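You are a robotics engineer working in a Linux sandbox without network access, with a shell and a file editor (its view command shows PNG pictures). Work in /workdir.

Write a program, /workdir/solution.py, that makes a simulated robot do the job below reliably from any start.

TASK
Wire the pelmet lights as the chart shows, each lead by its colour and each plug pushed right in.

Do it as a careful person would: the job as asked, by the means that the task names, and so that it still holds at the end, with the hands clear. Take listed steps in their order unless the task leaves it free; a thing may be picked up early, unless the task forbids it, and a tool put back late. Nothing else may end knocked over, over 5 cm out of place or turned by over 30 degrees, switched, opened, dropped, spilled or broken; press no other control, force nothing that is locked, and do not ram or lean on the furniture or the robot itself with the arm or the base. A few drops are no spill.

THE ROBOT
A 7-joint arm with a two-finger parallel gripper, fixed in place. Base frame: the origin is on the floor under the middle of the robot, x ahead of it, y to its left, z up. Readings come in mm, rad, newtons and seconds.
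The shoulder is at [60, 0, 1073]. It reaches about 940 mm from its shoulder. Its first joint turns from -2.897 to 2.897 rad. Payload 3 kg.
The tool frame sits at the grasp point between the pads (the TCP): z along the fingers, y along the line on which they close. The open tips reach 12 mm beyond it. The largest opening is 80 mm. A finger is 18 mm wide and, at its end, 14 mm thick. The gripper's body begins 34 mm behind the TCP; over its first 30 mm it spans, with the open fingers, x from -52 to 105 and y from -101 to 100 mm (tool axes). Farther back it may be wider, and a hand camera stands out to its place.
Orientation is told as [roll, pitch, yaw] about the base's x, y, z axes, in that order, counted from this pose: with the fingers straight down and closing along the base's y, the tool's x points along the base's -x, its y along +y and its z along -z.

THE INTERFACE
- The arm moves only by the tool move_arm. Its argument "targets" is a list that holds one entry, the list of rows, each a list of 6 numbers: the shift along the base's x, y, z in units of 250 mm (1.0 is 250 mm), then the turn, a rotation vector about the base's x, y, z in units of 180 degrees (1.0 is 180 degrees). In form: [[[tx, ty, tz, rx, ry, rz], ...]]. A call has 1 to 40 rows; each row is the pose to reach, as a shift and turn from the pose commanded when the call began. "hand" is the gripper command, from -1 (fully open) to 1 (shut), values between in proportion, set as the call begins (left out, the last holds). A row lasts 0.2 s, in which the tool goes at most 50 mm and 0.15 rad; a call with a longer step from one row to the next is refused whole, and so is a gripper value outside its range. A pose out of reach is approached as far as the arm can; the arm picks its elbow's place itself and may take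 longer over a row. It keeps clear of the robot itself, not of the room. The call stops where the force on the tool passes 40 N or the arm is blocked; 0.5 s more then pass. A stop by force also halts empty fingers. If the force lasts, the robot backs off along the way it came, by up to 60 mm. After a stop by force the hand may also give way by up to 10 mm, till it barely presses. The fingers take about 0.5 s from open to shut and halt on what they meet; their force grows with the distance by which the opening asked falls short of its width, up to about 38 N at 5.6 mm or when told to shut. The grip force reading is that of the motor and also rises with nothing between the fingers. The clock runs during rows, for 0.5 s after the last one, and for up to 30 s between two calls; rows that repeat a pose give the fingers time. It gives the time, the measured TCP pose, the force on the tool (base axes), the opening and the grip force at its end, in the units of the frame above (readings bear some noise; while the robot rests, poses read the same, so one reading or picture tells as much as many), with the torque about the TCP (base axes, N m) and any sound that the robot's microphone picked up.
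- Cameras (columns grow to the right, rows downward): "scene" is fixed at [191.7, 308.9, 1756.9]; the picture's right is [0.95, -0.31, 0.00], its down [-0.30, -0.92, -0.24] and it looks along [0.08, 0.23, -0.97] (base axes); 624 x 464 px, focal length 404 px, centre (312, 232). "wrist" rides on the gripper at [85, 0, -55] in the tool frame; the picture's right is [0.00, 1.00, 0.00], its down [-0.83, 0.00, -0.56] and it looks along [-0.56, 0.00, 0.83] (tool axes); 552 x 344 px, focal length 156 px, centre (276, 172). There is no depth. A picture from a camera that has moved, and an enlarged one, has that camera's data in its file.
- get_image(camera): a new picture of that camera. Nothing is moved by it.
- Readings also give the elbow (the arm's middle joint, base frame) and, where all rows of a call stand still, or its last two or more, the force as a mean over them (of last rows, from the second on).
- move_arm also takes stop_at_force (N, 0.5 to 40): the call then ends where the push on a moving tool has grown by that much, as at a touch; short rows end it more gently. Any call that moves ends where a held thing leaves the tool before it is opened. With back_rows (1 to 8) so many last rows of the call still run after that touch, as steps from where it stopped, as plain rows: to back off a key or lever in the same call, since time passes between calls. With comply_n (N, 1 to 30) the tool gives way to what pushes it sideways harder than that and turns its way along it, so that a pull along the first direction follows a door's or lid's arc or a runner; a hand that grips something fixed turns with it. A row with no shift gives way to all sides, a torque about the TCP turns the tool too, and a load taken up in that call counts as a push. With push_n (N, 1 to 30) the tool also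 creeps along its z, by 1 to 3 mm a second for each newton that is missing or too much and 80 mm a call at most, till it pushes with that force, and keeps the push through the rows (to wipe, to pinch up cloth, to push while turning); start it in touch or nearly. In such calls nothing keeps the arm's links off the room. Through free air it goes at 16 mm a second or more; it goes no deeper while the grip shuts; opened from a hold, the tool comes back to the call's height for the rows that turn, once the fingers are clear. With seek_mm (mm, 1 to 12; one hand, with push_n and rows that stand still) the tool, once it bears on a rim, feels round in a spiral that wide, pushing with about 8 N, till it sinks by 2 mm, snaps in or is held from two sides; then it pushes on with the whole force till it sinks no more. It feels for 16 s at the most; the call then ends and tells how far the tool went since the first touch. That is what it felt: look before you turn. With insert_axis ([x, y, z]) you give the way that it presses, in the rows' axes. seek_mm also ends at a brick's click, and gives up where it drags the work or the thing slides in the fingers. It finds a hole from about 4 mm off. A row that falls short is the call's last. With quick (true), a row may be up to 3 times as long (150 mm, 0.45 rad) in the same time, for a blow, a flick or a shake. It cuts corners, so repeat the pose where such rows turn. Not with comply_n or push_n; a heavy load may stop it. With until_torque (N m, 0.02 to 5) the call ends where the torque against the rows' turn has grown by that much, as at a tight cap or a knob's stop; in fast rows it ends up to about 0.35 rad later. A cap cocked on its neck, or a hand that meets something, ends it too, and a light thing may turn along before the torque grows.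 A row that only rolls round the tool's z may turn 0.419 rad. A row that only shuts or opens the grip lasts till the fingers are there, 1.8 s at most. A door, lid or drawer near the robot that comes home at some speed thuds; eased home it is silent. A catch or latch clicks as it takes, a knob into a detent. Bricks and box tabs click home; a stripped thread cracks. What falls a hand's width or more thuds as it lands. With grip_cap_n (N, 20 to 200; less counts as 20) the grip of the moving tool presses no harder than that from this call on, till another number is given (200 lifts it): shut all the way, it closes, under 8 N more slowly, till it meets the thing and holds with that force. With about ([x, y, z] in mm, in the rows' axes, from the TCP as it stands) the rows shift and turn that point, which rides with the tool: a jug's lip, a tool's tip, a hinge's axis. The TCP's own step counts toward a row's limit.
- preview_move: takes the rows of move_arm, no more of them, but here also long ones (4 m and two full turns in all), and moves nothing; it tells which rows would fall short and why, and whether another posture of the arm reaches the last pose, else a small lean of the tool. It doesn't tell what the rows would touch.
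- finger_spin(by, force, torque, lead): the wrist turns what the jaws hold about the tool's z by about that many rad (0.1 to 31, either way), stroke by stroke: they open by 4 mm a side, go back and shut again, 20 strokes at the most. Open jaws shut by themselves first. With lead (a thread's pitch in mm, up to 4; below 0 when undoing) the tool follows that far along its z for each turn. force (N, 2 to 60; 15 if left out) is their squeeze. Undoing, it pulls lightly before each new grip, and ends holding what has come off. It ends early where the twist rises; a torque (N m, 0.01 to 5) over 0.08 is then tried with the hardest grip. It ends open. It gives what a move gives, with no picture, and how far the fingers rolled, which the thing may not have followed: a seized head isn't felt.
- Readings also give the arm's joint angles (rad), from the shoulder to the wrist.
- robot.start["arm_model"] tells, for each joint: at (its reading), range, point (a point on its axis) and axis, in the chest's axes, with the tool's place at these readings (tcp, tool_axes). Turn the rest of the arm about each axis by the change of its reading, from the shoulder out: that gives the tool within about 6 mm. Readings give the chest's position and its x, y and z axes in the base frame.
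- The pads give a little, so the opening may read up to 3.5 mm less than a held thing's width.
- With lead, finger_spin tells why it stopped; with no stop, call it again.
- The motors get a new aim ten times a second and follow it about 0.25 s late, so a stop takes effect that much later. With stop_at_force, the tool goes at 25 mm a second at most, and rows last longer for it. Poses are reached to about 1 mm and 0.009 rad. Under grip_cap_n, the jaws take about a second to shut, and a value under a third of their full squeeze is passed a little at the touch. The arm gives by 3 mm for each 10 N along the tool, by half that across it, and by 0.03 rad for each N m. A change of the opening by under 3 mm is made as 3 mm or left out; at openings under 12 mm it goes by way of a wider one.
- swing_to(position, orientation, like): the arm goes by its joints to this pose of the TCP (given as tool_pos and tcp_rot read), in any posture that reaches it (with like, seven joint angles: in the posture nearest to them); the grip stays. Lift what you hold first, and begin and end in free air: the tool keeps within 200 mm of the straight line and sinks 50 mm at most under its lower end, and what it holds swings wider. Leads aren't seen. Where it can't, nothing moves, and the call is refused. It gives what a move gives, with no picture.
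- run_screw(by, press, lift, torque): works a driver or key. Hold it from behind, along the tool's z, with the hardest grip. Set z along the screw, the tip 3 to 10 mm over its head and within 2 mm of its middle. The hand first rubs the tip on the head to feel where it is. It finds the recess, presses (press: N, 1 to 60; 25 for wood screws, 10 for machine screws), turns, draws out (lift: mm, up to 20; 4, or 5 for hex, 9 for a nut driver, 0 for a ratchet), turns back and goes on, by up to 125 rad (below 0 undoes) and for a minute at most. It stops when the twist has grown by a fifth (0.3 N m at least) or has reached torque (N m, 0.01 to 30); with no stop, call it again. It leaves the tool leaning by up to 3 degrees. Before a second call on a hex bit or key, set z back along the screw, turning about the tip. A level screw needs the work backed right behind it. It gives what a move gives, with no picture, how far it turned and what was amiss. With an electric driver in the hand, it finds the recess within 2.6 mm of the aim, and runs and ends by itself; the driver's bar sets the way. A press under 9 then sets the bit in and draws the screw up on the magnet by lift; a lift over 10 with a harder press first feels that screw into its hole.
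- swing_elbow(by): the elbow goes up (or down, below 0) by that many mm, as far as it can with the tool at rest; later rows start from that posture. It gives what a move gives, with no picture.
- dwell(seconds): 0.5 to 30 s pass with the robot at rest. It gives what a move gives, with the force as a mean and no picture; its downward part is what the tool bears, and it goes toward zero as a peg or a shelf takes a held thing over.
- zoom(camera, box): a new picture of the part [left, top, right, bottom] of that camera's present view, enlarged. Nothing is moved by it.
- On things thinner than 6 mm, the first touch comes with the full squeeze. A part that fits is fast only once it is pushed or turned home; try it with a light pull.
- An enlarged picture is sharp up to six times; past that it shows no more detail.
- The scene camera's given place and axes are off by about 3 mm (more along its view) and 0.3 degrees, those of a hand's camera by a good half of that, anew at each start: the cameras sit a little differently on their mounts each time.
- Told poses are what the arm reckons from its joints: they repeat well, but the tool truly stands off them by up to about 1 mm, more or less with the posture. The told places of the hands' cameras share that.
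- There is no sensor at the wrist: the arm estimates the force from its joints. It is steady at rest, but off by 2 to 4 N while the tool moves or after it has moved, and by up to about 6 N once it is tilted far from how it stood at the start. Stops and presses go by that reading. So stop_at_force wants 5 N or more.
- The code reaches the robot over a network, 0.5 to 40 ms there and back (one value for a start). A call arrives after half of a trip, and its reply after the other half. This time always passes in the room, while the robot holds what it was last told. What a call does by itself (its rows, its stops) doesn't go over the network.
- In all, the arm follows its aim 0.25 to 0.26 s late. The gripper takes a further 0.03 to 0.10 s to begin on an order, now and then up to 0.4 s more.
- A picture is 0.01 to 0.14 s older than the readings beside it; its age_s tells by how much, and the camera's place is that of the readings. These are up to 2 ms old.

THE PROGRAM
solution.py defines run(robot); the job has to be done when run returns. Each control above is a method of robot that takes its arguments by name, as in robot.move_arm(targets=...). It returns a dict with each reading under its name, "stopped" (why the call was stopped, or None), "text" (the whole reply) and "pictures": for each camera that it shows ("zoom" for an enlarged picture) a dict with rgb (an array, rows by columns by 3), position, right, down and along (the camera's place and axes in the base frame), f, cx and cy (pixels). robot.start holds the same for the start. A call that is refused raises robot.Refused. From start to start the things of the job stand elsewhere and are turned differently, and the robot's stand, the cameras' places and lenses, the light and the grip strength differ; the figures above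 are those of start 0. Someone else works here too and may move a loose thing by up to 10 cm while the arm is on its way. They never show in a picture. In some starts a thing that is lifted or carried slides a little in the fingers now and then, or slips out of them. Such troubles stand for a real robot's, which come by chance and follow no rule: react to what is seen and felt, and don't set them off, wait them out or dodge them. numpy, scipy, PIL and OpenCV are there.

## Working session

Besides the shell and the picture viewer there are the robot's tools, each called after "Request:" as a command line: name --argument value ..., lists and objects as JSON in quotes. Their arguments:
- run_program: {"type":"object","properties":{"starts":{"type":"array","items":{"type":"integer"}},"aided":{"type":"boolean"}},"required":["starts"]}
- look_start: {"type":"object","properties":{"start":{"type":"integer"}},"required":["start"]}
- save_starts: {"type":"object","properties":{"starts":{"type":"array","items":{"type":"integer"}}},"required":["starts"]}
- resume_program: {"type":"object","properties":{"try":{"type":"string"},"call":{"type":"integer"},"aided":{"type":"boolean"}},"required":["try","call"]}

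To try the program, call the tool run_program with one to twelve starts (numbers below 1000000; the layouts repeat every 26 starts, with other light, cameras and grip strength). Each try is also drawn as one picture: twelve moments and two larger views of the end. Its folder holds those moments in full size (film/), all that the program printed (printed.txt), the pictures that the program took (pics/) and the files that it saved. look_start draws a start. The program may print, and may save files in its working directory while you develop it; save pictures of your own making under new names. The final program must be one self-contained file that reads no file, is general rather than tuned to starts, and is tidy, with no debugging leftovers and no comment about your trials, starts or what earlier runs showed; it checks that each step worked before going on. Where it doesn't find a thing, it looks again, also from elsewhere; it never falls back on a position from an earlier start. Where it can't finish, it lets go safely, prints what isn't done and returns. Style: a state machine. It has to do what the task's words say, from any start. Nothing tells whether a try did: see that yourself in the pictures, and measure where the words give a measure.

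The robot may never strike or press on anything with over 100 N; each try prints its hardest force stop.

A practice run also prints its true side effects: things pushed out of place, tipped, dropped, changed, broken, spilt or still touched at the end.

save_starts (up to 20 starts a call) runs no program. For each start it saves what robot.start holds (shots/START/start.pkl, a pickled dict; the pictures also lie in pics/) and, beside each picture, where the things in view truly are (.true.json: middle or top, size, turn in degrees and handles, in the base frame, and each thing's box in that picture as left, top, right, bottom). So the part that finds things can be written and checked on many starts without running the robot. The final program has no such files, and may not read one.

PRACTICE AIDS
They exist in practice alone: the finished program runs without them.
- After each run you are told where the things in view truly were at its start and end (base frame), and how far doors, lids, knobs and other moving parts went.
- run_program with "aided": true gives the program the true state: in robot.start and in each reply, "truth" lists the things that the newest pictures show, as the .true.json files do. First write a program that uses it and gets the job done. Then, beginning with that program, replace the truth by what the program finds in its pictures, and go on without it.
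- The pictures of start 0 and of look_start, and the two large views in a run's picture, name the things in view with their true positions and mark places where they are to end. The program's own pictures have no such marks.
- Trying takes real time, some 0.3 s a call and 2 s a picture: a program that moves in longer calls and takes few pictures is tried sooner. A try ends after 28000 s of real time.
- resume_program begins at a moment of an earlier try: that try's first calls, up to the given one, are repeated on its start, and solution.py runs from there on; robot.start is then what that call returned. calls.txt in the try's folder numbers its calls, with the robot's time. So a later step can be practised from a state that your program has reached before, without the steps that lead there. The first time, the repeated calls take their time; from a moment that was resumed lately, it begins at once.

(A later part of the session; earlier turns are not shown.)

```bash
cd /workdir && cat src/p0_head.py src/p1_room.py src/p2_arm.py
```

```text
"""Wire the pelmet lights as the chart shows.

A state machine finds the board, measures its sockets and reads the chart. It then surveys the table
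again and again, and each time either plugs in one plug or lays a lead where its plug can be taken.

Lengths are in mm, angles in rad. Once the board is found, everything is in the board's frame: the
origin lies on the table under the middle of the sockets' faces, x runs along the board (to the right
as one faces it), y into it, z up.
"""
from contextlib import suppress
from copy import copy
from dataclasses import dataclass, replace
from functools import cached_property, partial
from itertools import islice, product, takewhile

import cv2
import numpy as np
from scipy.optimize import least_squares, minimize
from scipy.spatial.transform import Rotation

rad = np.radians
X, Y, Z = np.eye(3)
COLOURS = ("black", "red", "blue", "yellow")

# The board as it is built. Its place and each socket are measured before use.
BENCH_HEIGHT = 740.0
MODULES = ((-343, -277), (-250, -130), (-99, 99), (152, 218), (277, 343))
SOCKET_NAMES = ("SINK", "OUT", "IN", "1", "2", "3", "HOB", "SHELF")
SOCKETS = np.array([[x, 0.0, 50.0] for x in (-310, -160, -69, -23, 23, 69, 185, 310)])
LAMPS = (-310, 185, 310)
CHART_FOOT, CHART_TOP = np.array([0.0, 72, 140]), np.array([0.0, 228, 405])

# A plug, along its axis from the middle of its body: shoulder, pin tip, end of the strain relief.
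SHOULDER, PIN_TIP, RELIEF_END = 14.0, 24.0, -24.0
PLUG_HALF_WIDTH = 7.0
CABLE_LENGTH, CABLE_WIDTH = 555.0, 3.0
LEAD_LENGTH = CABLE_LENGTH - 2 * RELIEF_END

# The grip for plugging in: the hand leans back from the pin, so that it passes over the modules' top
# edge while its camera, which trails behind, still clears the table.
LEAN = rad(25)
GRIP_BEHIND_MIDDLE, GRIP_ABOVE_AXIS = 5.0, 6.6
FACING = np.pi / 2


class Trouble(Exception):
    """A step did not work; the state machine recovers and goes on."""


class OutOfReach(Trouble):
    """The arm met nothing, but its joints did not get it there."""


# ---------------------------------------------------------------------------------------- geometry

def wrap(angle):
    return (angle + np.pi) % (2 * np.pi) - np.pi


def unit(v):
    return v / np.linalg.norm(v, axis=-1, keepdims=True)


def towards(angle):
    """Level unit vector(s) of a heading."""
    return np.stack([np.cos(angle), np.sin(angle), np.zeros_like(angle)], -1)


def grid(*axes):
    """All combinations of the given values, one to a row."""
    return np.stack(np.meshgrid(*axes, indexing="ij"), -1).reshape(-1, len(axes)).astype(float)


class Frame:
    """An upright frame, told in the robot's base frame."""

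    def __init__(self, origin=(0, 0, 0), yaw=0.0):
        self.origin, self.yaw = np.array(origin, float), float(yaw)
        self.axes = Rotation.from_euler("z", yaw).as_matrix()

    def to_base(self, points):
        return self.origin + points @ self.axes.T

    def from_base(self, points):
        return (np.asarray(points, float) - self.origin) @ self.axes

    def moved(self, shift, turn):
        return Frame(self.to_base(np.asarray(shift, float)), self.yaw + turn)


FINGERS_DOWN = np.diag([-1.0, 1.0, -1.0])


@dataclass(frozen=True, eq=False)
class Pose:
    """The hand's pose. It faces along `heading` with the camera behind it, leans back by `lean`
    and is rolled about the heading by `roll`."""
    at: np.ndarray
    heading: float
    lean: float = 0.0
    roll: float = 0.0

    @cached_property
    def axes(self):
        return Rotation.from_euler("ZXY", [self.heading, self.roll, -self.lean]).as_matrix() @ FINGERS_DOWN

    @staticmethod
    def from_axes(at, axes):
        heading, roll, pitch = Rotation.from_matrix(axes @ FINGERS_DOWN).as_euler("ZXY")
        return Pose(at, heading, -pitch, roll)

    def shifted(self, by):
        return replace(self, at=self.at + by)

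    def at_height(self, z):
        return replace(self, at=np.r_[self.at[:2], z])

    def line_to(self, other, step, turn):
        """Poses from here (left out) to `other`, at most `step` and `turn` apart."""
        a, b = (np.r_[p.at, p.heading, p.lean, p.roll] for p in (self, other))
        n = int(np.ceil(max(np.linalg.norm((b - a)[:3]) / step, np.linalg.norm((b - a)[3:]) / turn) - 1e-6))
        return [Pose(v[:3], *v[3:]) for v in np.linspace(a, b, n + 1)[1:]]


# ------------------------------------------------------------------------- what the arm could hit

def block_edges(bottom, top, spacing=6.0):
    """Points along the edges of a block, given by four corners of each of two opposite faces."""
    bottom, top = np.array(bottom, float), np.array(top, float)
    pairs = [*zip(bottom, top), *zip(bottom, np.roll(bottom, 1, 0)), *zip(top, np.roll(top, 1, 0))]
    return np.vstack([np.linspace(a, b, 2 + int(np.linalg.norm(b - a) / spacing)) for a, b in pairs])


def slab(x0, x1, y0, y1, z):
    return [(x0, y0, z), (x1, y0, z), (x1, y1, z), (x0, y1, z)]


def hand_body():
    """The gripper's body, the box on its front and the camera behind it (tool frame)."""
    camera = [(96, -48), (111, -69), (89, -84), (74, -62)]
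    return np.vstack([
        block_edges(slab(-14, 14, -101, 100, -35), slab(-21, 21, -103, 102, -45)),
        block_edges(slab(-21, 21, -103, 102, -45), slab(-26, 26, -103, 102, -95), 10),
        block_edges(slab(-21, 21, 30, 102, -95), slab(-21, 21, 30, 102, -126), 12),
        block_edges(slab(-52, -28, -17, 17, -44), slab(-52, -28, -17, 17, -86)),
        block_edges([(x, -14, z) for x, z in camera], [(x, 14, z) for x, z in camera])])


HAND_BODY = hand_body()
FINGER = np.vstack([block_edges(slab(-9.5, 9.5, 0, 14, 12.5), slab(-9.5, 9.5, 0, 15, -8)),
                    block_edges(slab(-9.5, 9.5, 0, 15, -8), slab(-11, 11, 5, 27, -35))])


def fingertip_height(lean):
    """The TCP's height when the fingertips touch the table."""
    return 12 * np.cos(lean) + 9 * abs(np.sin(lean))


class Room:
    """The board, the chart, the neighbouring workplace and the plugs that are in, as boxes."""

    def __init__(self):
        self.boxes = [(x0, 0, 30, x1, 40, 104) for x0, x1 in MODULES]
        self.boxes += [(x - 32, 21, 104, x + 32, 40, 167) for x in LAMPS]
        self.boxes += [(-397, 36, 0, 397, 300, 167), (-390, 15, 0, -345, 40, 28), (345, 15, 0, 390, 40, 28)]
        steps = np.linspace(CHART_FOOT, CHART_TOP, 7)
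        self.boxes += [(-220, a[1] - 12, 0, 220, 300, b[2] + 10) for a, b in zip(steps, steps[1:])]
        self.boxes += [(455, -330, 0, 1000, 300, 200)]
        self.plugs_in = {}

    def distance(self, points):
        """How far each point is from the nearest box (below 0 inside one), up to 120."""
        plugs = [(x - 8, -42, z - 9, x + 8, 0, z + 9) for x, _, z in SOCKETS[list(self.plugs_in)]]
        boxes = np.array(self.boxes + plugs)
        boxes = boxes[np.all((boxes[:, :3] < points.max(0) + 120) & (boxes[:, 3:] > points.min(0) - 120), 1)]
        x, y, z = (np.maximum(boxes[:, i, None] - points[:, i], points[:, i] - boxes[:, i + 3, None]) for i in range(3))
        outside = np.sqrt(np.maximum(x, 0) ** 2 + np.maximum(y, 0) ** 2 + np.maximum(z, 0) ** 2)
        return (outside + np.minimum(np.maximum(np.maximum(x, y), z), 0)).min(0, initial=120)

    def hand_clearance(self, pose, opening):
        finger = FINGER + opening / 2 * Y
        points = pose.at + np.vstack([HAND_BODY, finger, finger * [1, -1, 1]]) @ pose.axes.T
        return min(self.distance(points).min(), points[:len(HAND_BODY), 2].min())


class Kinematics:
    """The arm's joints, from the model that the robot gives (base frame)."""

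    def __init__(self, start):
        model, chest = start["arm_model"], np.array(start["chest position"])
        self.rest, self.limits = np.array(model["at"]), np.array(model["range"])
        self.points, self.joint_axes = chest + model["point"], unit(np.array(model["axis"]))
        self.tcp, self.tool_axes = chest + model["tcp"], np.array(model["tool_axes"]).T
        self.shoulder = self.points[0]

    def forward(self, joints):
        """The TCP, the tool's axes, and a point and the axis of each joint."""
        turns = Rotation.from_rotvec(self.joint_axes * (joints - self.rest)[:, None]).as_matrix()
        turn, shift, points, axes = np.eye(3), np.zeros(3), [], []
        for point, axis, step in zip(self.points, self.joint_axes, turns):
            points.append(turn @ point + shift)
            axes.append(turn @ axis)
            shift, turn = shift + turn @ (point - step @ point), turn @ step
        return turn @ self.tcp + shift, turn @ self.tool_axes, np.array(points), np.array(axes)

    def bearing(self, at):
        return np.arctan2(*(at - self.shoulder)[1::-1])

    def wrist_turn(self, at, heading):
        """The heading as seen from the shoulder, counted within the range of the last joint."""
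        middle = -self.limits[6].mean()
        return middle + wrap(heading - self.bearing(at) - middle)

    def solve(self, at, axes):
        """Joint angles for a pose, elbow up and clear of the joints' ends; None if there are none."""
        heading = Pose.from_axes(at, axes).heading
        joints = np.array([self.bearing(at), 0.4, 0, 2.0, 0, 0.8, -self.wrist_turn(at, heading)])
        low, high = self.limits[:, 0] + 0.08, self.limits[:, 1] - 0.08
        low[3] = 0.75
        for n in range(22):
            tcp, tool, points, joint_axes = self.forward(joints)
            error = np.r_[(at - tcp) / 300, Rotation.from_matrix(axes @ tool.T).as_rotvec()]
            if n > 7 and np.linalg.norm(error) < 0.003:
                return joints
            jacobian = np.vstack([np.cross(joint_axes, tcp - points).T / 300, joint_axes.T])
            inverse = jacobian.T @ np.linalg.inv(jacobian @ jacobian.T + 1e-3 * np.eye(6))
            elbow_up = -joints * [0, 0, 0.6, 0, 0.05, 0, 0] * (n < 7)
            step = inverse @ error + elbow_up - inverse @ (jacobian @ elbow_up)
            joints = np.clip(joints + step / max(1, np.abs(step).max() / 0.5), low, high)
        return None

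    def link_balls(self, joints):
        """Middles and radii of balls that cover the wrist and the forearm."""
        tcp, tool, points, axes = self.forward(joints)
        wrist, elbow = points[5], points[3]
        middles = [tcp - d * tool[:, 2] for d in (135, 190, 250)]
        middles += [wrist + d * axes[5] for d in (-70, 0, 70)]
        middles += [wrist + t * (elbow - wrist) for t in (0.25, 0.5, 0.75)]
        return np.array(middles), np.array([50, 52, 55, 62, 62, 62, 95, 80, 70])


# ------------------------------------------------------------------------------------------ the arm

FREE_AIR = 195.0
SNAG_FORCE = 15.0
FELL_SHORT = "the arm fell short"


def tool_in_base(reading):
    axes = Rotation.from_euler("xyz", reading["tcp_rot"]).as_matrix() @ FINGERS_DOWN
    return np.array(reading["tool_pos"]), axes


class Arm:
    """Moves the hand to poses in the working frame, by ways that keep clear of the room."""

    def __init__(self, robot):
        self.robot, self.kinematics, self.room = robot, Kinematics(robot.start), Room()
        self.frame = Frame()
        self.camera_errors = {"wrist": np.zeros(6), "scene": np.zeros(6)}
        self.reading = robot.start
        self.opening = robot.start["opening"]
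        self.aim = tool_in_base(self.reading)
        self.wary = False  # a lead is, or may be, on the hand: a light pull stops it
        self.jolted = False  # a hard pull may have loosened the plugs that are in

    def _to_pose(self, at, axes):
        return self.unwound(Pose.from_axes(self.frame.from_base(at), self.frame.axes.T @ axes))

    def _to_base(self, pose):
        return self.frame.to_base(pose.at), self.frame.axes @ pose.axes

    @property
    def pose(self):
        """The pose last commanded."""
        return self._to_pose(*self.aim)

    @property
    def measured(self):
        return self._to_pose(*tool_in_base(self.reading))

    def unwound(self, pose):
        """The same pose, its heading counted so that a straight way to it stays in the wrist's range."""
        at = self.frame.to_base(pose.at)
        turn = self.kinematics.wrist_turn(at, pose.heading + self.frame.yaw)
        return replace(pose, heading=self.kinematics.bearing(at) + turn - self.frame.yaw)

    def posture(self, pose):
        """Joint angles that reach the pose with the links clear of the room, or None."""
        joints = self.kinematics.solve(*self._to_base(pose))
        if joints is None:
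            return None
        middles, radii = self.kinematics.link_balls(joints)
        return joints if (self.room.distance(self.frame.from_base(middles)) - radii).min() > 8 else None

    def fits(self, pose, opening, margin=4.0):
        return self.room.hand_clearance(pose, opening) > margin and self.posture(pose) is not None

    def way_is_clear(self, poses, opening, margin=3.0):
        poses = [self.unwound(p) for p in poses]
        legs = list(zip(poses, poses[1:]))
        margin = min(margin, self.room.hand_clearance(poses[0], opening) - 1)
        return (all(self.room.hand_clearance(p, opening) > margin for a, b in legs for p in a.line_to(b, 12, 0.1))
                and all(self.posture(p) is not None for a, b in legs for p in a.line_to(b, 70, 0.45)))

    def way_to(self, goal, opening, start=None, height=110.0):
        """Waypoints to the goal: up, away from the board as far as the turn needs, across, and down."""
        start = start or self.pose
        over = [p.at_height(max(p.at[2], min(height, 85))) for p in (start, goal)]
        if not (self.fits(goal, opening, 3) and self.way_is_clear([start, over[0]], opening)
                and self.way_is_clear([goal, over[1]], opening)):
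            return None
        for back, up in ((0, 0), (60, 0), (120, 0), (150, 70), (190, 0), (190, 150)):
            for lean in (1, 0.5, 0):
                ends = [Pose(np.r_[p.at[0], np.clip(p.at[1], -200 if lean == 0 else -999, -back),
                                   max(p.at[2], height + up)], p.heading, lean * p.lean, lean * p.roll) for p in over]
                if self.way_is_clear([over[0], *ends, over[1]], opening):
                    return [over[0], *ends, over[1], goal]
        return None

    def _call(self, rows, opening=None, **options):
        if opening is not None:
            self.opening, options["hand"] = opening, 1 - opening / 40
        self.reading = self.robot.move_arm(targets=[[[float(v) for v in row] for row in rows]], **options)
        return self.reading["stopped"]

    def _path(self, poses, step, turn):
        """The poses on straight lines from here through the given ones, both ends included."""
        corners = [self.pose] + [self.unwound(p) for p in poses]
        return corners[:1] + [p for a, b in zip(corners, corners[1:]) for p in a.line_to(b, step, turn)]

    def move(self, *poses, step=40.0, turn=0.13, **options):
        """Go through the poses in straight lines. Gives the reason if the robot stopped early."""
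        path = [self._to_base(p) for p in self._path(poses, step, turn)]
        path = path[1:] + path[-1:]
        for first in range(0, len(path), 40):
            part, (at, axes) = path[first:first + 40], self.aim
            rows = [np.r_[(p - at) / 250, Rotation.from_matrix(a @ axes.T).as_rotvec() / np.pi] for p, a in part]
            stopped = self._call(rows, **options)
            options.pop("opening", None)
            self.aim = part[-1]
            short = np.linalg.norm(self.aim[0] - self.reading["tool_pos"]) > 12
            if stopped or short:
                self.settle()
                return stopped or FELL_SHORT
        return None

    def go(self, *poses, **options):
        """As `move`, but a stop is a trouble. After one by force the hand goes back a little, to ease the strain."""
        trail = self._path(poses, 20, 0.15)
        stopped = self.move(*poses, **options, **({"stop_at_force": SNAG_FORCE} if self.wary else {}))
        if stopped == FELL_SHORT:
            raise OutOfReach(stopped)
        if stopped:
            self.jolted |= "limit" in stopped
            here = self.pose
            n = np.argmin([np.linalg.norm(p.at - here.at) + 100 * np.linalg.norm(p.axes - here.axes) for p in trail])
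            self.move(*trail[max(n - 3, 0):n][::-1], step=20)
            raise Trouble(stopped)

    def glide(self, *poses, **options):
        """As `go`. Passing a stretched pose, the shoulder or the wrist can flip over, which leaves the
        joints little room; so in free air the hand goes in short legs, and the posture is set right."""
        leg = []
        for pose in self._path(poses, 210, 1.0)[1:]:
            leg.append(pose)
            if pose.at[2] > FREE_AIR:
                self.go(*leg, **options)
                leg = []
                usual = self.posture(pose)
                if usual is not None and np.abs(usual - self.reading["joint angles"]).max() > 1.1:
                    log("SWING", pose, self.reading["joint angles"], usual)
                    self.swing(pose)
        if leg or "opening" in options:
            self.go(*leg, **options)

    def visit(self, goal, height=110.0, **options):
        """Go to the goal by a clear way. False if there is none."""
        way = self.way_to(goal, max(self.reading["opening"], options.get("opening", 0)), height=height)
        if way:
            self.glide(*way, **options)
        return bool(way)

    def travel(self, goal, **options):
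        if not self.visit(goal, **options):
            raise Trouble("there is no clear way for the hand")

    def feel(self, goal, force, step=2.0):
        """Go slowly towards the goal. True if something was touched on the way."""
        return self.move(goal, step=step, stop_at_force=force) is not None

    def swing(self, pose):
        """Go to the pose by the joints, into the usual posture. For free air only."""
        (at, axes), joints = self._to_base(pose), self.posture(pose)
        if joints is None:
            raise Trouble("the pose is out of reach")
        turn = Rotation.from_matrix(axes @ FINGERS_DOWN).as_euler("xyz")
        with suppress(self.robot.Refused):
            self.reading = self.robot.swing_to(position=at.tolist(), orientation=turn.tolist(), like=joints.tolist())
            self.jolted |= "limit" in (self.reading["stopped"] or "")
            self.settle()

    def settle(self):
        """Take the measured pose as the commanded one."""
        self.aim = tool_in_base(self.reading)

    def set_opening(self, opening):
        """Gives the opening that the fingers came to."""
        self._call(np.zeros((3, 6)), opening)
        return self.reading["opening"]

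    def look(self, at=None, camera="wrist"):
        """A new picture, enlarged to the points `at` if they are given."""
        if at is None:
            picture = self.robot.get_image(camera=camera)["pictures"][camera]
        else:
            picture = self.robot.zoom(camera=camera, box=self.camera(camera).box_around(at))["pictures"]["zoom"]
        return View(picture, self.frame).corrected(self.camera_errors[camera])

    def camera(self, name="wrist"):
        """The camera's first picture, with the camera placed where it is now."""
        picture = dict(self.robot.start["pictures"][name])
        if name == "wrist":
            (first_at, first_axes), (at, axes) = tool_in_base(self.robot.start), tool_in_base(self.reading)
            turn = axes @ first_axes.T
            picture.update({key: turn @ picture[key] for key in ("right", "down", "along")},
                           position=at + turn @ (picture["position"] - first_at))
        return View(picture, self.frame)
```

```bash
cd /workdir && cat src/p3_view.py src/p5_table.py; ls runs | tail -30; cat dev/log.py; cat dev/mkx.py; cat dev/off.py
```

```text
# ----------------------------------------------------------------------------------------- pictures

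class View:
    """A picture with its camera, told in a frame."""

    def __init__(self, picture, frame):
        self.rgb = np.ascontiguousarray(picture["rgb"])
        self.at = frame.from_base(picture["position"])
        self.axes = np.array([picture["right"], picture["down"], picture["along"]]) @ frame.axes
        self.focal, self.centre = picture["f"], np.array([picture["cx"], picture["cy"]]) - 0.5

    def corrected(self, error):
        """The same picture, its camera shifted and turned in its own axes by the six numbers."""
        view = copy(self)
        view.at = self.at + error[:3] @ self.axes
        view.axes = Rotation.from_rotvec(error[3:]).as_matrix() @ self.axes
        return view

    def told_in(self, origin, axes):
        """The same picture, told in a frame with this origin and these axes."""
        view = copy(self)
        view.at, view.axes = (self.at - origin) @ axes, self.axes @ axes
        return view

    def project(self, points):
        local = (points - self.at) @ self.axes.T
        return self.centre + self.focal * local[..., :2] / np.maximum(local[..., 2:], 1e-3)

    def rays(self, pixels):
        flat = (np.asarray(pixels, float) - self.centre) / self.focal
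        return unit(flat @ self.axes[:2] + self.axes[2])

    def on_plane(self, pixels, axis, level):
        """Where the pixels' rays meet the plane on which coordinate `axis` is `level`."""
        rays = self.rays(pixels)
        return self.at + rays * ((level - self.at[axis]) / rays[..., axis])[..., None]

    def sample(self, image, points):
        """The image's values at the points (rows by columns by 3); 0 outside the picture."""
        pixels = np.clip(self.project(points), -9, 9999).astype(np.float32)
        return cv2.remap(image, pixels[..., 0], pixels[..., 1], cv2.INTER_LINEAR)

    def box_around(self, points):
        """The part of the picture that holds the points, in the picture's shape, for enlarging."""
        size = np.array(self.rgb.shape[1::-1], float)
        pixels = np.clip(self.project(points) + 0.5, 0, size)
        low, high = pixels.min(0), pixels.max(0)
        half = size / 2 * np.clip(((high - low) / size).max(), 1 / 6, 1)
        middle = np.clip((low + high) / 2, half, size - half)
        return [float(v) for v in np.r_[middle - half, middle + half]]


def hue_saturation_value(rgb, blur=0.6):
    """Hue in degrees, saturation from 0 to 1, value from 0 to 255."""
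    return cv2.split(cv2.cvtColor(cv2.GaussianBlur(rgb.astype(np.float32), (0, 0), blur), cv2.COLOR_RGB2HSV))


def plane(corner, across, down, width, height, step):
    """A sheet of points (rows by columns by 3), to see a flat thing square on."""
    a, d = np.meshgrid(np.arange(0, width, step), np.arange(0, height, step))
    return corner + a[..., None] * across + d[..., None] * down


# ------------------------------------------------------------------------------ plugs in pictures

def blurred(image, sigma):
    return cv2.GaussianBlur(image.astype(np.float32), (0, 0), sigma)


def disc(radius):
    return cv2.getStructuringElement(cv2.MORPH_ELLIPSE, (2 * radius + 1, 2 * radius + 1))


def widened(mask, radius):
    return cv2.dilate(mask.astype(np.uint8), disc(radius)) > 0


def mean_around(image, where, sigma):
    """The image's local mean over the pixels `where`."""
    return ((blurred(image * where, sigma) + 1e-3 * (image * where).sum() / (where.sum() + 1))
            / (blurred(where, sigma) + 1e-3))


def lead_masks(rgb, reach=9):
    """Where each lead's colour shows, where the green table does, and where a pin may glint.

    The black lead is told from shadows by the light on the table within about `reach` pixels.
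    """
    hue, saturation, value = hue_saturation_value(rgb)
    chroma, glare = saturation * value, value > 1.4 * np.median(value)
    tinted = (saturation > 0.45 - 0.2 * glare) & (value > 28) & (chroma > 0.42 * cv2.dilate(chroma, disc(2)))
    masks = {"red": tinted & ((hue < 24) | (hue > 335)), "blue": tinted & (hue > 192) & (hue < 250),
             "yellow": tinted & (hue > 36) & (hue < 68)}
    coloured = masks["red"] | masks["blue"] | masks["yellow"]
    red, green, blue = cv2.split(blurred(rgb, 0.6))
    greenness = green - (red + blue) / 2
    masks["table"] = (hue > 85) & (hue < 185) & (greenness > 0.12 * green + 2)
    light, tint = (image / (mean_around(image, masks["table"], reach) + 1) for image in (green, greenness))
    masks["black"] = ~widened(coloured, 2) & (tint + 0.5 * light < 0.8) & (light < 1.3)
    masks["pin"] = ~coloured & (light > 1.3) & (greenness < 0.12 * green)
    return masks


@dataclass(frozen=True, eq=False)
class Plug:
    """A plug: the middle of its body, where its pin points, and how far the pin is raised."""
    colour: str
    at: np.ndarray
    heading: float
    pitch: float = 0.0

    def point(self, along):
        return self.at + along * (np.cos(self.pitch) * towards(self.heading) + np.sin(self.pitch) * Z)

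    def surroundings(self, reach):
        return self.at + grid([-reach, reach], [-reach, reach], [-reach / 2, reach / 2])


ROUNDING = 3.0


def body_edges():
    """Points on the edges of the plug's body, less its rounding; each edge's direction and its corner."""
    half = np.array([SHOULDER, PLUG_HALF_WIDTH, PLUG_HALF_WIDTH]) - ROUNDING
    rows = []
    for axis, count in ((0, 8), (1, 4), (2, 4)):
        direction = np.eye(3)[axis]
        for corner in np.insert(grid([-1, 1], [-1, 1]), axis, 0, axis=1):
            rows += [(half * (corner + t * direction), direction, corner) for t in np.linspace(-1, 1, count)]
    return np.array(rows).transpose(1, 0, 2)


BODY_EDGES = body_edges()


def outline_match(view, mask, poses, margin):
    """For each pose (x, y, z, heading, pitch), the share of the body's outline that bounds the mask."""
    points, directions, corners = BODY_EDGES
    axes = Rotation.from_euler("ZY", poses[:, 3:] * [1, -1]).as_matrix()
    rays = unit(points - (view.at - poses[:, None, :3]) @ axes)
    normals = np.cross(rays, directions)
    weights = np.linalg.norm(normals, axis=2)
    normals *= (np.sign((normals * corners).sum(2)) / (weights + 1e-6))[..., None]
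    weights *= (normals * corners).min(2) > -0.02
    inside, outside = (view.sample(image, poses[:, None, :3] + (points + r * normals) @ axes.transpose(0, 2, 1))
                       for image, r in ((mask, ROUNDING - margin), (1 - mask, ROUNDING + margin)))
    return (weights * inside * outside).sum(1) / weights.sum(1)


def fit_plug(sights, guess, spread):
    """The plug near the guess whose outline fits the (view, mask) pairs best, and how well (up to 1).

    `spread` holds the first steps of the search: along the plug, across it, up, turning and pitching.
    """
    pose = np.r_[guess.at, guess.heading, guess.pitch]
    steps = grid(*[[0, -s, s] if s else [0] for s in spread])
    steps[:, :3] = Frame(yaw=guess.heading).to_base(steps[:, :3])
    for scale, margin in ((1, 2.4), (0.5, 1.6), (0.25, 1.0), (0.1, 0.6)):
        soft = [(view, blurred(mask, 0.5 * margin * view.focal / np.linalg.norm(view.at - guess.at)))
                for view, mask in sights]
        for _ in range(6):
            poses = pose + scale * steps
            scores = np.mean([outline_match(view, mask, poses, margin) for view, mask in soft], 0)
            pose = poses[scores.argmax()]
            if scores.argmax() == 0:
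                break
    match = min(outline_match(view, mask.astype(np.float32), pose[None], 1.8)[0] for view, mask in sights)
    return Plug(guess.colour, pose[:3], *pose[3:]), match


def lying_plug(sights, guess):
    """The plug near the guess that fits the (view, mask) pairs best, and how well.

    One view can't tell height from pitch, and two tell the height only roughly. So the plug is taken to
    rest with its lower end on the table or on a cable, unless that fits plainly worse.
    """
    def resting(plug, pitch, spread):
        view, height = sights[-1][0], PLUG_HALF_WIDTH + 11.5 * abs(pitch)
        height += CABLE_WIDTH * (len(sights) > 1 and plug.at[2] > height + CABLE_WIDTH)
        return fit_plug(sights, replace(plug, at=view.on_plane(view.project(plug.at), 2, height), pitch=pitch), spread)

    if len(sights) == 1:
        fits = [resting(guess, -dip, (3, 3, 0, rad(6), 0)) for dip in rad([0, 10, 20, 30, 40])]
        return max(fits, key=lambda fit: fit[1] + 0.03 * fit[0].pitch)
    free, match = fit_plug(sights, guess, (2, 1, 2, rad(3), rad(4)))
    fit = resting(free, free.pitch * (abs(free.pitch) > rad(4.5)), (2, 1, 0, rad(3), 0))
    return fit if fit[1] > match - 0.15 else (free, match)


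def right_way_round(plug, view, masks):
    """The plug with its pin ahead and its cable behind, and how plainly these show (up to 3)."""
    def share(name, end, first, last, wide):
        cuts = np.array([end.point(along) + np.linspace(-wide, wide, 9)[:, None] * towards(end.heading + FACING)
                         for along in np.linspace(first, last, 8)])
        return view.sample(masks[name].astype(np.float32), cuts).max(1).mean()

    ends = [plug, replace(plug, heading=plug.heading + np.pi, pitch=-plug.pitch)]
    signs = [share("pin", end, 16, 24, 2) + share(end.colour, end, -19, -28, 5) + share(end.colour, end, -28, -38, 10)
             for end in ends]
    return ends[np.argmax(signs)], abs(signs[0] - signs[1])


# ------------------------------------------------------------------------------ the table from above

MAP_CORNER = np.array([-470.0, -350.0, 3.0])
MAP = plane(MAP_CORNER, X, Y, 920, 362, 1.0)
RIGHT_IN = 2.2  # the widest gap at which a plug counts as pushed right in


def distance_to(mask):
    return cv2.distanceTransform((~mask).astype(np.uint8), cv2.DIST_L2, 5)


def on_map(image, points):
    """The values of a map (1 mm to a pixel) at the points; 0 outside it."""
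    cells = np.round(points[..., :2] - MAP_CORNER[:2]).astype(int)
    within = np.all((cells >= 0) & (cells < image.shape[::-1]), -1)
    return image[cells[..., 1] * within, cells[..., 0] * within] * within


def patches(at, heading, along, across):
    """For each place and heading, a patch of points (places by points by 3)."""
    offsets = grid(along, across)
    return (at[:, None] + offsets[:, :1] * towards(heading)[:, None]
            + offsets[:, 1:] * towards(heading + FACING)[:, None])


def body_templates():
    """For each heading: a filter that answers to a plug's body, but less to a wider heap."""
    offsets = plane(-18 * (X + Y), X, Y, 37, 37, 1.0)
    for heading in rad(np.arange(0, 180, 15)):
        along, across = np.abs(offsets @ towards(heading)), np.abs(offsets @ towards(heading + FACING))
        body, beside = (along < 12) & (across < 6), (along < 12) & (across > 11) & (across < 14)
        yield heading, (body / body.sum() - 0.3 * beside / beside.sum()).astype(np.float32)


def seated_plug(k, colour):
    return Plug(colour, SOCKETS[k] - (SHOULDER + 1) * Y, FACING)


class Survey:
    """The table as the views from above show it: the plugs in the sockets, a map of each lead, and its
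    loose plugs."""

    def __init__(self, views, chart, plugs_in):
        self.views, self.masks = views, [lead_masks(view.rgb) for view in views]
        self.gaps = {k: self._gap(k, colour, k in plugs_in) for k, colour in enumerate(chart)}
        self.plugs_in = {k: seated_plug(k, chart[k]) for k, gap in self.gaps.items() if gap is not None}
        layers = self.layers = [self._layers(view, masks) for view, masks in zip(views, self.masks)]
        nearest = np.argmin([np.abs(MAP[..., 0] - view.at[0]) for view in views], 0)
        self.maps = {name: np.choose(nearest, [layer[name] for layer in layers]) for name in layers[0]}
        self.table = self._table_top()
        self.maps = {name: layer & self.table for name, layer in self.maps.items()}
        self.edge_distance = cv2.distanceTransform(np.pad(self.table, ((1, 0), (1, 1))).astype(np.uint8),
                                                   cv2.DIST_L2, 5)[1:, 1:-1]
        self.traces = {}
        self.plugs = {colour: self._find_plugs(colour) for colour in COLOURS}

    def _gap(self, k, colour, was_in):
        """How far a plug of that colour stands out from the socket's face; None if there is none in it."""
        n = self.nearest_view(SOCKETS[k])
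        view, top = self.views[n], plane(SOCKETS[k] + [-6, -2, PLUG_HALF_WIDTH], X, -Y, 12.1, 26, 0.25)
        white = view.rgb.min(2).astype(np.float32)
        face = np.percentile(view.sample(white, plane(SOCKETS[k] - [16, 0, 12], X, Z, 32, 30, 1)), 80)
        gap = 0.25 * ((view.sample(white, top) < 0.6 * face).mean(1) > 0.75).argmax()
        body = view.sample(self.masks[n][colour].astype(np.float32), top[56:, 8:-8]).mean()
        return gap if (was_in and gap < RIGHT_IN) or (body > 0.8 and gap < 10) else None

    def lead_on_hand(self):
        """Whether a lead went along with the hand: it then shows in one view far from where it does in the next."""
        strays = [a[colour] & self.table & b["seen"] & (distance_to(b[colour]) > 60) for colour in COLOURS
                  for pair in zip(self.layers, self.layers[1:]) for a, b in (pair, pair[::-1])]
        log("strays", max(stray.sum() for stray in strays))
        return max(stray.sum() for stray in strays) > 300

    @staticmethod
    def _layers(view, masks):
        layers = {name: view.sample(mask.astype(np.float32), MAP) > 0.5 for name, mask in masks.items()}
        layers["seen"] = ~widened(view.sample(np.ones(view.rgb.shape[:2], np.float32), MAP) < 0.5, 25)
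        others = widened(layers["red"] | layers["blue"] | layers["yellow"] | layers["pin"], 3)
        green = view.sample(blurred(view.rgb[..., 1], 0.5), MAP)
        light = np.minimum(green / (mean_around(green, layers["table"] & ~others, 12) + 1), 1)
        light[others] = 0
        thin = light < 0.76 * cv2.morphologyEx(light, cv2.MORPH_CLOSE, disc(5))
        layers["black"] |= thin & ~others
        chroma = np.ptp(view.sample(view.rgb.astype(np.float32), MAP), axis=2)
        layers["vivid"] = np.any([layers[colour] & (chroma > 0.72 * cv2.dilate(chroma * layers[colour], disc(7)))
                                  for colour in COLOURS[1:]], 0)
        return layers

    def _table_top(self):
        green = cv2.morphologyEx(self.maps["table"].astype(np.uint8), cv2.MORPH_OPEN, disc(6))
        if not green.any():
            raise Trouble("the table does not show")
        top = cv2.fillConvexPoly(np.zeros_like(green), cv2.convexHull(cv2.findNonZero(green)), 1)
        return cv2.erode(top, disc(2)) > 0

    def nearest_view(self, point):
        return int(np.argmin([abs(view.at[0] - point[0]) for view in self.views]))

    def outline(self, plug, margin):
        """The part of the map that the plug covers, as the nearest view sees it."""
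        body = Frame(plug.at, plug.heading).to_base(grid(*[[-h, h] for h in (SHOULDER, 7, 7)]))
        view = self.views[self.nearest_view(plug.at)]
        corners = view.on_plane(view.project(np.vstack([body, plug.point(PIN_TIP), plug.point(RELIEF_END)])), 2, 3)
        hull = cv2.convexHull(np.round(corners - MAP_CORNER)[:, :2].astype(np.int32))
        return widened(cv2.fillConvexPoly(np.zeros(MAP.shape[:2], np.uint8), hull, 1), margin)

    def _find_plugs(self, colour):
        seated = self.seated(colour)
        mask = self.maps[colour].copy()
        for plug in seated:
            mask &= ~self.outline(plug, 5)
        headings, filters = zip(*body_templates())
        answers = np.array([cv2.filter2D(mask.astype(np.float32), -1, f) for f in filters])
        best, found = answers.max(0), []
        for _ in range(5):
            cell = np.unravel_index(best.argmax(), best.shape)
            if best[cell] < 0.6:
                break
            guess = Plug(colour, MAP[cell] + 4 * Z, headings[answers[:, cell[0], cell[1]].argmax()])
            n = self.nearest_view(guess.at)
            plug, match = fit_plug([(self.views[n], self.masks[n][colour])], guess, (2, 2, 0, rad(8), 0))
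            best[self.outline(guess, 4)] = 0
            if match > 0.45 and all(np.linalg.norm(plug.at - other.at) > 12 for _, other in found):
                plug, sure = right_way_round(plug, self.views[n], self.masks[n])
                found.append((match + 0.1 * sure, plug))
        return [plug for _, plug in sorted(found, key=lambda f: -f[0])][:2 - len(seated)]

    def others(self, colour):
        return np.any([self.maps[c] for c in COLOURS if c != colour], 0)

    def trace(self, plug, step=6.0, beams=150):
        """The cable's course from the plug on: places and headings, `step` apart, as far as it shows."""
        if plug in self.traces:
            return self.traces[plug]
        own = np.clip(1.5 * blurred(self.maps[plug.colour], 1.2), 0, 1)
        worth = np.maximum(2 * own - 1, np.where(widened(self.others(plug.colour), 4) | ~self.table, -0.15, -1))
        worth = np.pad(worth[:-1], ((0, 1), (0, 0))) + 0.15
        view = self.views[self.nearest_view(plug.at)]
        start = view.on_plane(view.project(plug.point(RELIEF_END)), 2, 3)
        turns = rad(np.array([0, -6, 6, -13, 13, -22, 22, -33, 33]))
        paths, scores, best = np.array([[[*start, plug.heading + np.pi]]]), np.zeros(1), (0.0, None)
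        for _ in range(int(CABLE_LENGTH / step)):
            headings = paths[:, -1, 3:] + turns
            ahead = paths[:, -1, None, :3] + step * towards(headings)
            gain = sum(on_map(worth, ahead - back * towards(headings)) - 0.15 for back in (0, step / 2)) / 2
            totals = (scores[:, None] + gain - 2.5 * turns ** 2).ravel()
            ends = np.c_[ahead.reshape(-1, 3), headings.ravel()]
            order = np.argsort(-totals)
            _, distinct = np.unique(np.round(ends[order] / [2, 2, 1, 0.2]), axis=0, return_index=True)
            keep = order[np.sort(distinct)[:beams]]
            paths, scores = np.concatenate([paths[keep // len(turns)], ends[keep, None]], 1), totals[keep]
            if scores[0] > best[0] or best[1] is None:
                best = scores[0], paths[0]
        return self.traces.setdefault(plug, best[1])

    def seated(self, colour):
        return [plug for plug in self.plugs_in.values() if plug.colour == colour]

    def courses(self, colour):
        """The lead's course from each loose end on, as far as it lies on the table.

        Gives the end's plug (None if it is hidden) and rows of a place, the heading away from that
        plug, and the distance from it along the lead.
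        """
        def measured(path, unseen=0.0):
            course = np.c_[path, unseen - RELIEF_END + 6.0 * np.arange(len(path))]
            return course[course[:, 4] < LEAD_LENGTH - 170]

        plugs, seated = self.plugs[colour], self.seated(colour)
        courses = [(plug, measured(self.trace(plug))) for plug in plugs]
        if len(plugs) + len(seated) < 2 and self.maps[colour].any():
            middle = MAP[np.unravel_index((self.maps[colour] * self.edge_distance).argmax(), MAP.shape[:2])]
            starts = plugs + seated or [Plug(colour, middle - RELIEF_END * towards(a), a) for a in np.arange(0, 6, 0.5)]
            path = max((self.trace(start) for start in starts), key=len)[::-1] + [0, 0, 0, np.pi]
            course = measured(path, np.clip(CABLE_LENGTH - 6.0 * len(path), 0, 150))
            courses.append((None, course[:max(len(path) - 25, 0)] if seated else course))
        return [(plug, course) for plug, course in courses if len(course) > 1]

    def length_under(self, plug, others):
        """How much of the lead has to slide out from under the other leads if this plug is lifted.

        A coloured cable pales where another crosses over it; the black one lies under where the other doesn't.
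        """
        path = self.trace(plug)
        cuts = patches(path[:, :3], path[:, 3], np.arange(-5, 1), np.arange(-4, 5)).reshape(-1, 9, 3)
        hidden = ~on_map(self.maps[plug.colour] & (self.maps["vivid"] | (plug.colour == "black")), cuts).any(1)
        lengths = [0.0]
        for other in others:
            if plug.colour == "black":
                covered = on_map(self.maps[other] & self.maps["vivid"], cuts[:, 3:6]).all(1)
            else:
                covered = on_map(widened(self.maps[other], 8 if other == "black" else 1), cuts[:, 4])
            lengths += list(LEAD_LENGTH - np.flatnonzero(hidden & covered))
        return max(lengths)
038_start788
038_start809
039_start1040
039_start1068
039_start1096
039_start1125
039_start1153
039_start1180
039_start1208
039_start1235
039_start1264
039_start1291
039_start1318
039_start1346
041_start716
042_start716
043_start716
044_start1560
044_start1574
044_start1581
044_start1608
044_start1636
044_start1663
044_start1687
044_start1709
044_start1724
044_start1745
044_start1774
044_start1809
046_start1687


LINES = [0]


def log(*a):
    LINES[0] += 1
    if LINES[0] > 3000: raise SystemExit("dev cap")
    def f(v):
        if isinstance(v, Plug): return f"{v.colour}({v.at[0]:.1f},{v.at[1]:.1f},{v.at[2]:.1f} h{np.degrees(wrap(v.heading)):.0f} p{np.degrees(v.pitch):.1f})"
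        if isinstance(v, Pose): return f"({v.at[0]:.1f},{v.at[1]:.1f},{v.at[2]:.1f} h{np.degrees(wrap(v.heading)):.0f} l{np.degrees(v.lean):.0f} r{np.degrees(v.roll):.0f})"
        if isinstance(v, np.ndarray): return str(np.round(v, 1).tolist())
        if isinstance(v, (float, np.floating)): return f"{v:.2f}"
        return str(v)
    with open("log.txt", "a") as o: o.write(f"[{CALLS[0]}] " + " ".join(f(v) for v in a) + "\n")


CALLS = [0]


class Counted:
    def __init__(s, r): s.r = r; s.start = r.start; s.Refused = r.Refused
    def __getattr__(s, n):
        def call(**k):
            CALLS[0] += 1
            import time
            CALLS.append(time.time()) if len(CALLS) == 1 else None
            if CALLS[0] > 1100 or time.time() - CALLS[1] > 9000: raise SystemExit("dev cap")
            out = s.last = getattr(s.r, n)(**k)
            with open("joints.txt","a") as o: o.write(f"{CALLS[0]} {n} real {time.time()-CALLS[1]:.0f} cpu {time.process_time():.0f} sim {out.get('time')} {out.get('joint angles')}\n")
            m = [l for l in out["text"].split("\n") if "heard" in l]
            st = out.get("stopped") or ""
            if "out of reach" in out["text"]: log("   <", [l[:150] for l in out["text"].split("\n") if "out of reach" in l or "joint angles" in l])
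            if m or (st and "as much as was asked" not in st and "it sank" not in st): log("   <", st[:70], m, out.get("force"))
            return out
        return call


PAINT={"black":(255,0,255),"red":(0,0,255),"blue":(255,128,0),"yellow":(0,255,255)}
def draw_survey(S,traces=True):
    base=np.zeros(MAP.shape,np.uint8)
    nearest=np.argmin([np.abs(MAP[...,0]-v.at[0]) for v in S.views],0)
    for n,v in enumerate(S.views): base[nearest==n]=np.clip(v.sample(v.rgb,MAP)*1.5,0,255)[nearest==n]
    o=base[:,:,::-1].copy()
    for k,c in PAINT.items():
        if k in S.maps: o[S.maps[k]]=(np.array(c)*0.6)
    P=lambda p:tuple(int(round(t)) for t in (p[:2]-MAP_CORNER[:2]))
    for c in COLOURS:
        for k,p in enumerate(S.plugs[c]):
            cv2.arrowedLine(o,P(p.point(-14)),P(p.point(30)),(255,255,255),1,tipLength=0.2)
        ends=S.plugs[c]+[p for p in S.plugs_in.values() if p.colour==c]
        if traces and ends:
            t=S.trace(ends[0])
            for q in t: cv2.circle(o,P(q),1,(0,255,0),-1)
    return o[::-1].copy()

def dump(S,n):
    import pickle
    cv2.imwrite(f"s{n:02d}.png",draw_survey(S))


def truth(arm,axes):
    m=arm.measured
    for t in arm.robot.last.get('truth',[]):
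        if t['name'].endswith(' plug') and np.linalg.norm(arm.frame.from_base(t['centre'])-m.at)<25:
            log("   truth",(arm.frame.from_base(t['centre'])-m.at)@axes,"tilt",t['tilt'])


def truth_near(arm,plug):
    for t in arm.robot.last.get('truth',[]):
        if t['name']==plug.colour+' plug' and np.linalg.norm(arm.frame.from_base(t['centre'])-plug.at)<20:
            log("   lies",arm.frame.from_base(t['centre']),"tilt",t['tilt'])


def true_gaps(arm):
    out={}
    for t in arm.robot.last.get('truth',[]):
        if t['name'].endswith(' plug'):
            p=arm.frame.from_base(t['centre']); k=int(np.argmin(np.abs(SOCKETS[:,0]-p[0])))
            if abs(p[2]-50)<8 and abs(p[0]-SOCKETS[k,0])<8: out[k]=round(float(-p[1]-14),1)
    if out: log("   true gaps",dict(sorted(out.items())))
# usage: mkx.py run_start exp.py  -> builds solution.py for a resumed experiment
exec(open('/workdir/dev/dl.py').read())
d='/workdir/runs/'+sys.argv[1]
i=int(d.split('start')[-1])
S=pickle.load(open(f'/workdir/shots/{i}/start.pkl','rb'))
P={k:(np.array(v).tolist() if k!='rgb' else None) for k,v in S['pictures']['wrist'].items()}
P2={k:(np.array(v).tolist() if k!='rgb' else None) for k,v in S['pictures']['scene'].items()}
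st={k:S[k] for k in ('arm_model','chest position','tool_pos','tcp_rot','opening')}
F=frame_of(d)
head=f'''
ST={json.loads(json.dumps(st,default=lambda a:np.array(a).tolist()))!r}
PW={P!r}
PS={P2!r}
def resumed(robot):
    r=Counted(robot); now=robot.start
    pw={{k:np.array(v) for k,v in PW.items()}}; pw['rgb']=np.zeros((344,552,3),np.uint8)
    ps={{k:np.array(v) for k,v in PS.items()}}; ps['rgb']=np.zeros((464,624,3),np.uint8)
    r.start=dict(ST,pictures={{'wrist':pw,'scene':ps}})
    job=Job(r); a=job.arm
    a.frame=Frame({F.origin.tolist()},{F.yaw}); a.camera_errors['wrist']=np.array({cam_of(d).tolist()})
    a.reading=r.dwell(seconds=0.5); a.settle(); a.opening=0 if a.reading['opening']<16 else a.reading['opening']
    job.chart=['blue','black','black','red','blue','yellow','red','yellow']
    return job
def P_(*a):
    log(*a); print(open('log.txt').read().splitlines()[-1])
def tr(a,label=''):
    a.robot.zoom(camera='wrist',box=[200,100,350,200]); m=a.measured
    axes=m.axes@Pose(0,0.0,LEAN).axes.T
    for t in a.robot.last.get('truth',[]):
        if t['name'].endswith(' plug') and np.linalg.norm(a.frame.from_base(t['centre'])-m.at)<40:
            P_(label,'hand',m,'plug',a.frame.from_base(t['centre']),'inhand',(a.frame.from_base(t['centre'])-m.at)@axes,'tilt',t['tilt'],t.get('foot_top_z'),'F',np.array(a.reading['force'])@a.frame.axes,'T',np.array(a.reading['torque'])@a.frame.axes*1000)
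'''
open('/workdir/dev/_x.py','w').write(head+open(sys.argv[2]).read())
os.system('/workdir/build.sh dev/log.py dev/_x.py')
# offline helpers for clean runs
exec(open('/workdir/dev/dl.py').read())
CHART=['blue','black','black','red','blue','yellow','red','yellow']
def numbered(d): return {int(os.path.basename(f).split('_')[0]):f for f in glob.glob(d+'/pics/*.png')}
def setup(run):
    d='/workdir/runs/'+run; i=int(run.split('start')[1]); a=Arm(Fake(i))
    fs=sorted(glob.glob(d+'/pics/*.png'),key=lambda f:int(os.path.basename(f).split('_')[0]))
    F,_=find_board(View(pic([f for f in fs if 'scene' in f][1]),Frame()))
    ws=[f for f in fs if 'wrist' in f][1:]
    ws=[f for f in ws if int(os.path.basename(f).split('_')[0])<30]
    b,ce=locate_sockets([View(pic(f),F) for f in ws])
    a.frame=F.moved(b[:3],b[3]); a.camera_errors['wrist']=ce
    return d,a
def survey_at(d,a,ns,ins=()):
    P=numbered(d); V=[View(pic(P[n]),a.frame).corrected(a.camera_errors['wrist']) for n in ns]
    S=Survey(V,CHART,ins); a.room.plugs_in.clear(); a.room.plugs_in.update(S.plugs_in)
    a.aim=a._to_base(overlook(200)); return S
def fp(v): return f"({v.at[0]:.0f},{v.at[1]:.0f},{v.at[2]:.0f} h{np.degrees(wrap(v.heading)):.0f} l{np.degrees(getattr(v,'lean',0)):.0f})"
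```

```bash
cd /workdir && for f in runs/*/log.txt; do n=$(grep -c "PRESS" $f); if [ "$n" != "0" ]; then echo "== $f $n"; fi; done; echo; for f in runs/03[4-8]*/log.txt runs/04[1-3]*/log.txt; do if grep -q PRESS $f; then echo "== $f"; grep -B14 -A14 "PRESS" $f | grep -E "PRESS|pressed|gaps|came out|heard|shut|held" | cut -c1-200; fi; done | head -150
```

```text
== runs/025_start15/log.txt 1
== runs/026_start1/log.txt 1
== runs/027_start10/log.txt 1
== runs/027_start22/log.txt 2
== runs/038_start523/log.txt 1

== runs/038_start523/log.txt
[381] shut 12.90 0.72
[397] held (5.0,-1.2,-12.7 h0 p-4.7) tip [28.9, -1.2, -14.7] hole [0.1, 0.0, 0.3]
[399] pressed 22 False [0.1, 2.3, -0.4] 29.28
[400]    < stopped in row 25: the force on the tool changed by as much as was ask ['heard: snap'] [-3.0, 0.6, 3.2]
[400] pressed 30 True [-0.1, 16.5, -0.1] 28.59
[409] gaps {0: 0.5, 1: 0.5, 2: 0.5, 3: np.float64(0.0), 4: 0.25, 5: None, 6: np.float64(0.0), 7: np.float64(0.0)}
[409] PRESS 7
[413] shut 13.30 -0.63
[414] pressed 22 False [-1.0, 9.1, -0.7] 24.52
[415] pressed 30 False [-1.0, 9.3, -0.8] 23.95
[416] pressed 36 False [-1.2, 9.6, -0.9] 23.61
[418] pressed 22 False [-1.2, 9.7, -0.9] 23.32
[419] pressed 30 False [-1.3, 9.7, -0.9] 23.21
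[420] pressed 36 False [-1.2, 9.8, -1.3] 22.69
[429] gaps {0: np.float64(0.0), 1: np.float64(0.0), 2: np.float64(0.0), 3: np.float64(0.0), 4: np.float64(0.0), 5: None, 6: np.float64(0.0), 7: np.float64(0.0)}
```

```bash
cd /workdir && cat runs/046_start1687/log.txt | cut -c1-260 | head -80; cat dev/x8.py; sed -n 75,112p runs/044_start1687/calls.txt | cut -c1-260
```

```text
[2] start hand (-159.6,-89.6,140.0 h90 l25 r0) plug [470.0, 305.0, 874.0] [-158.8, -85.3, 131.8] inhand [4.4, -0.9, -8.2] tilt 88 grip 30.20 13.40
[7]    truth [4.9, -1.1, -7.6] tilt 89
[7] held (5.0,-1.1,-5.5 h0 p-0.5) tip [29.0, -1.1, -5.7] hole [-0.1, 0.0, 0.1]
[9]    < stopped in row 19: the force on the tool changed by as much as was ask ['heard: snap'] [1.4, -2.6, -0.7]
[9] feel 22 True True ['heard: snap']
[10]   after hand (-161.3,-18.7,55.3 h90 l25 r0) plug [519.0, 357.0, 790.0] [-160.8, -13.8, 47.8] inhand [4.9, -0.5, -7.5] tilt 90 grip 29.20 13.40
[10] pressed 22 True [-0.0, 10.3, -0.4] 25.21
[11] feel 30 True False []
[12]   after hand (-161.4,-18.4,55.0 h90 l25 r0) plug [520.0, 357.0, 790.0] [-160.1, -13.1, 47.8] inhand [5.2, -1.3, -7.2] tilt 90 grip 29.90 13.40
[12] pressed 30 True [-0.1, 10.7, -0.6] 25.32
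[12] home? True
[15] let go hand (-161.2,-32.9,87.1 h90 l26 r-0) plug [520.0, 357.0, 790.0] [-160.1, -13.1, 47.8] inhand [19.2, -1.0, -39.6] tilt 90 grip 0.10 24.40
[17] feel 7 False False []
[18]   after hand (-159.6,-19.3,57.0 h90 l25 r0) plug [520.0, 357.0, 790.0] [-160.1, -13.1, 47.8] inhand [6.1, 0.5, -9.2] tilt 90 grip 0.00 24.40
[19] shut 13.40 0.44
[20] feel 22 True False []
[21]   after hand (-161.4,-19.4,56.8 h90 l25 r0) plug [520.0, 357.0, 790.0] [-160.1, -13.1, 47.8] inhand [6.2, -1.3, -9.0] tilt 90 grip 30.30 13.40
[21] pressed 22 False [-1.4, 9.7, 0.3] 25.10
[22]    < stopped in row 16: the force on the tool passed its limit at 40 N (the [] [-3.8, -4.2, 2.9]
[22] feel 30 True False []
[23]   after hand (-161.1,-14.1,56.1 h90 l25 r0) plug [520.0, 357.0, 790.0] [-160.1, -13.1, 47.8] inhand [1.1, -1.0, -8.3] tilt 90 grip 30.20 13.30
[23] pressed 30 False [-1.1, 14.8, -0.7] 24.52
[24]    < stopped in row 24: the force on the tool passed its limit at 40 N (the [] [-5.2, -6.3, 5.1]
[24] feel 36 True False []
[25]   after hand (-160.9,-12.2,55.4 h90 l24 r1) plug [520.0, 357.0, 790.0] [-160.1, -13.1, 47.8] inhand [-0.8, -0.9, -7.6] tilt 90 grip 30.00 13.30
[25] pressed 36 False [-0.9, 16.6, -1.8] 23.72
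[25] press (False, np.True_)
[26] feel 5 True False []
[27]   after hand (-160.9,-12.3,55.4 h90 l24 r1) plug [520.0, 357.0, 790.0] [-160.1, -13.1, 47.8] inhand [-0.7, -0.9, -7.6] tilt 90 grip 30.30 13.30
[28] feel 7 True False []
[29]   after hand (-160.9,-12.3,55.4 h90 l24 r1) plug [520.0, 357.0, 790.0] [-160.1, -13.1, 47.8] inhand [-0.7, -0.9, -7.6] tilt 90 grip 30.30 13.30
[30] feel 10 True False []
[31]   after hand (-161.2,-14.4,55.6 h90 l24 r0) plug [518.0, 356.0, 790.0] [-160.8, -15.3, 47.8] inhand [-0.7, -0.5, -7.8] tilt 90 grip 30.50 13.30
[32]    <  ['heard: pop'] [0.7, -2.3, 2.9]
[32] feel 13 False False ['heard: pop']
[33]   after hand (-161.6,-26.6,54.7 h90 l23 r1) plug [509.0, 347.0, 789.0] [-160.8, -28.0, 46.8] inhand [-1.1, -0.9, -7.9] tilt 90 grip 29.70 13.30
def tt(a,label):
    a.robot.zoom(camera='wrist',box=[200,100,350,250]); m=a.measured
    axes=m.axes@Pose(0,0.0,LEAN).axes.T
    for t in a.robot.last.get('truth',[]):
        if t['name'].endswith(' plug') and np.linalg.norm(a.frame.from_base(t['centre'])-m.at)<60:
            P_(label,'hand',m,'plug',t['centre'],a.frame.from_base(t['centre']),'inhand',(a.frame.from_base(t['centre'])-m.at)@axes,'tilt',t['tilt'],'grip',a.reading['grip_force'],a.reading['opening'])
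def run(robot):
    job=resumed(robot); a=job.arm; h=job.hands
    feel=a.feel
    def f(goal,force,step=2.0):
        r=feel(goal,force,step); P_('feel',force,r,'snap' in a.reading['text'],[l for l in a.reading['text'].split('\n') if 'heard' in l]); tt(a,'  after'); return r
    a.feel=f
    a.wary=True
    tt(a,'start')
    P_('home?',h.plug_in(1)); h.let_go(); tt(a,'let go')
    pose = socket_pose(SOCKETS[1], HOME + 1, LEAN, 0)
    a.room.plugs_in[1]=seated_plug(1,'black')
    a.travel(pose.shifted(-35 * pose.axes[:, 2]), opening=26)
    h._shut_at(pose,pose,[PLUG])
    P_('press',h._press(SOCKETS[1],TIP))
    for F in (5,7,10,13):
        if not a.feel(a.pose.shifted(-12*Y),F,0.6): break
    print(open('log.txt').read())
75 194.2 s move_arm
76 201.9 s move_arm
77 208.3 s move_arm
78 214.7 s move_arm
79 221.0 s move_arm
80 227.2 s move_arm
81 232.0 s move_arm
82 232.7 s move_arm
83 232.7 s zoom
84 234.4 s move_arm
85 234.4 s zoom
86 235.6 s move_arm
87 239.9 s move_arm
88 243.7 s move_arm
89 244.9 s move_arm
90 247.1 s move_arm
91 249.2 s move_arm
92 249.2 s zoom
93 251.1 s move_arm
94 251.1 s zoom
95 252.8 s move_arm
96 252.8 s zoom
97 256.2 s move_arm
98 258.3 s move_arm
99 262.6 s move_arm
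100 263.9 s move_arm
101 265.8 s move_arm
102 270.1 s move_arm
103 274.6 s move_arm
104 280.1 s move_arm
105 286.9 s move_arm
106 289.2 s move_arm
107 290.5 s move_arm
108 292.6 s move_arm
109 295.8 s move_arm
110 301.3 s move_arm
111 309.0 s move_arm
112 310.5 s swing_to
```

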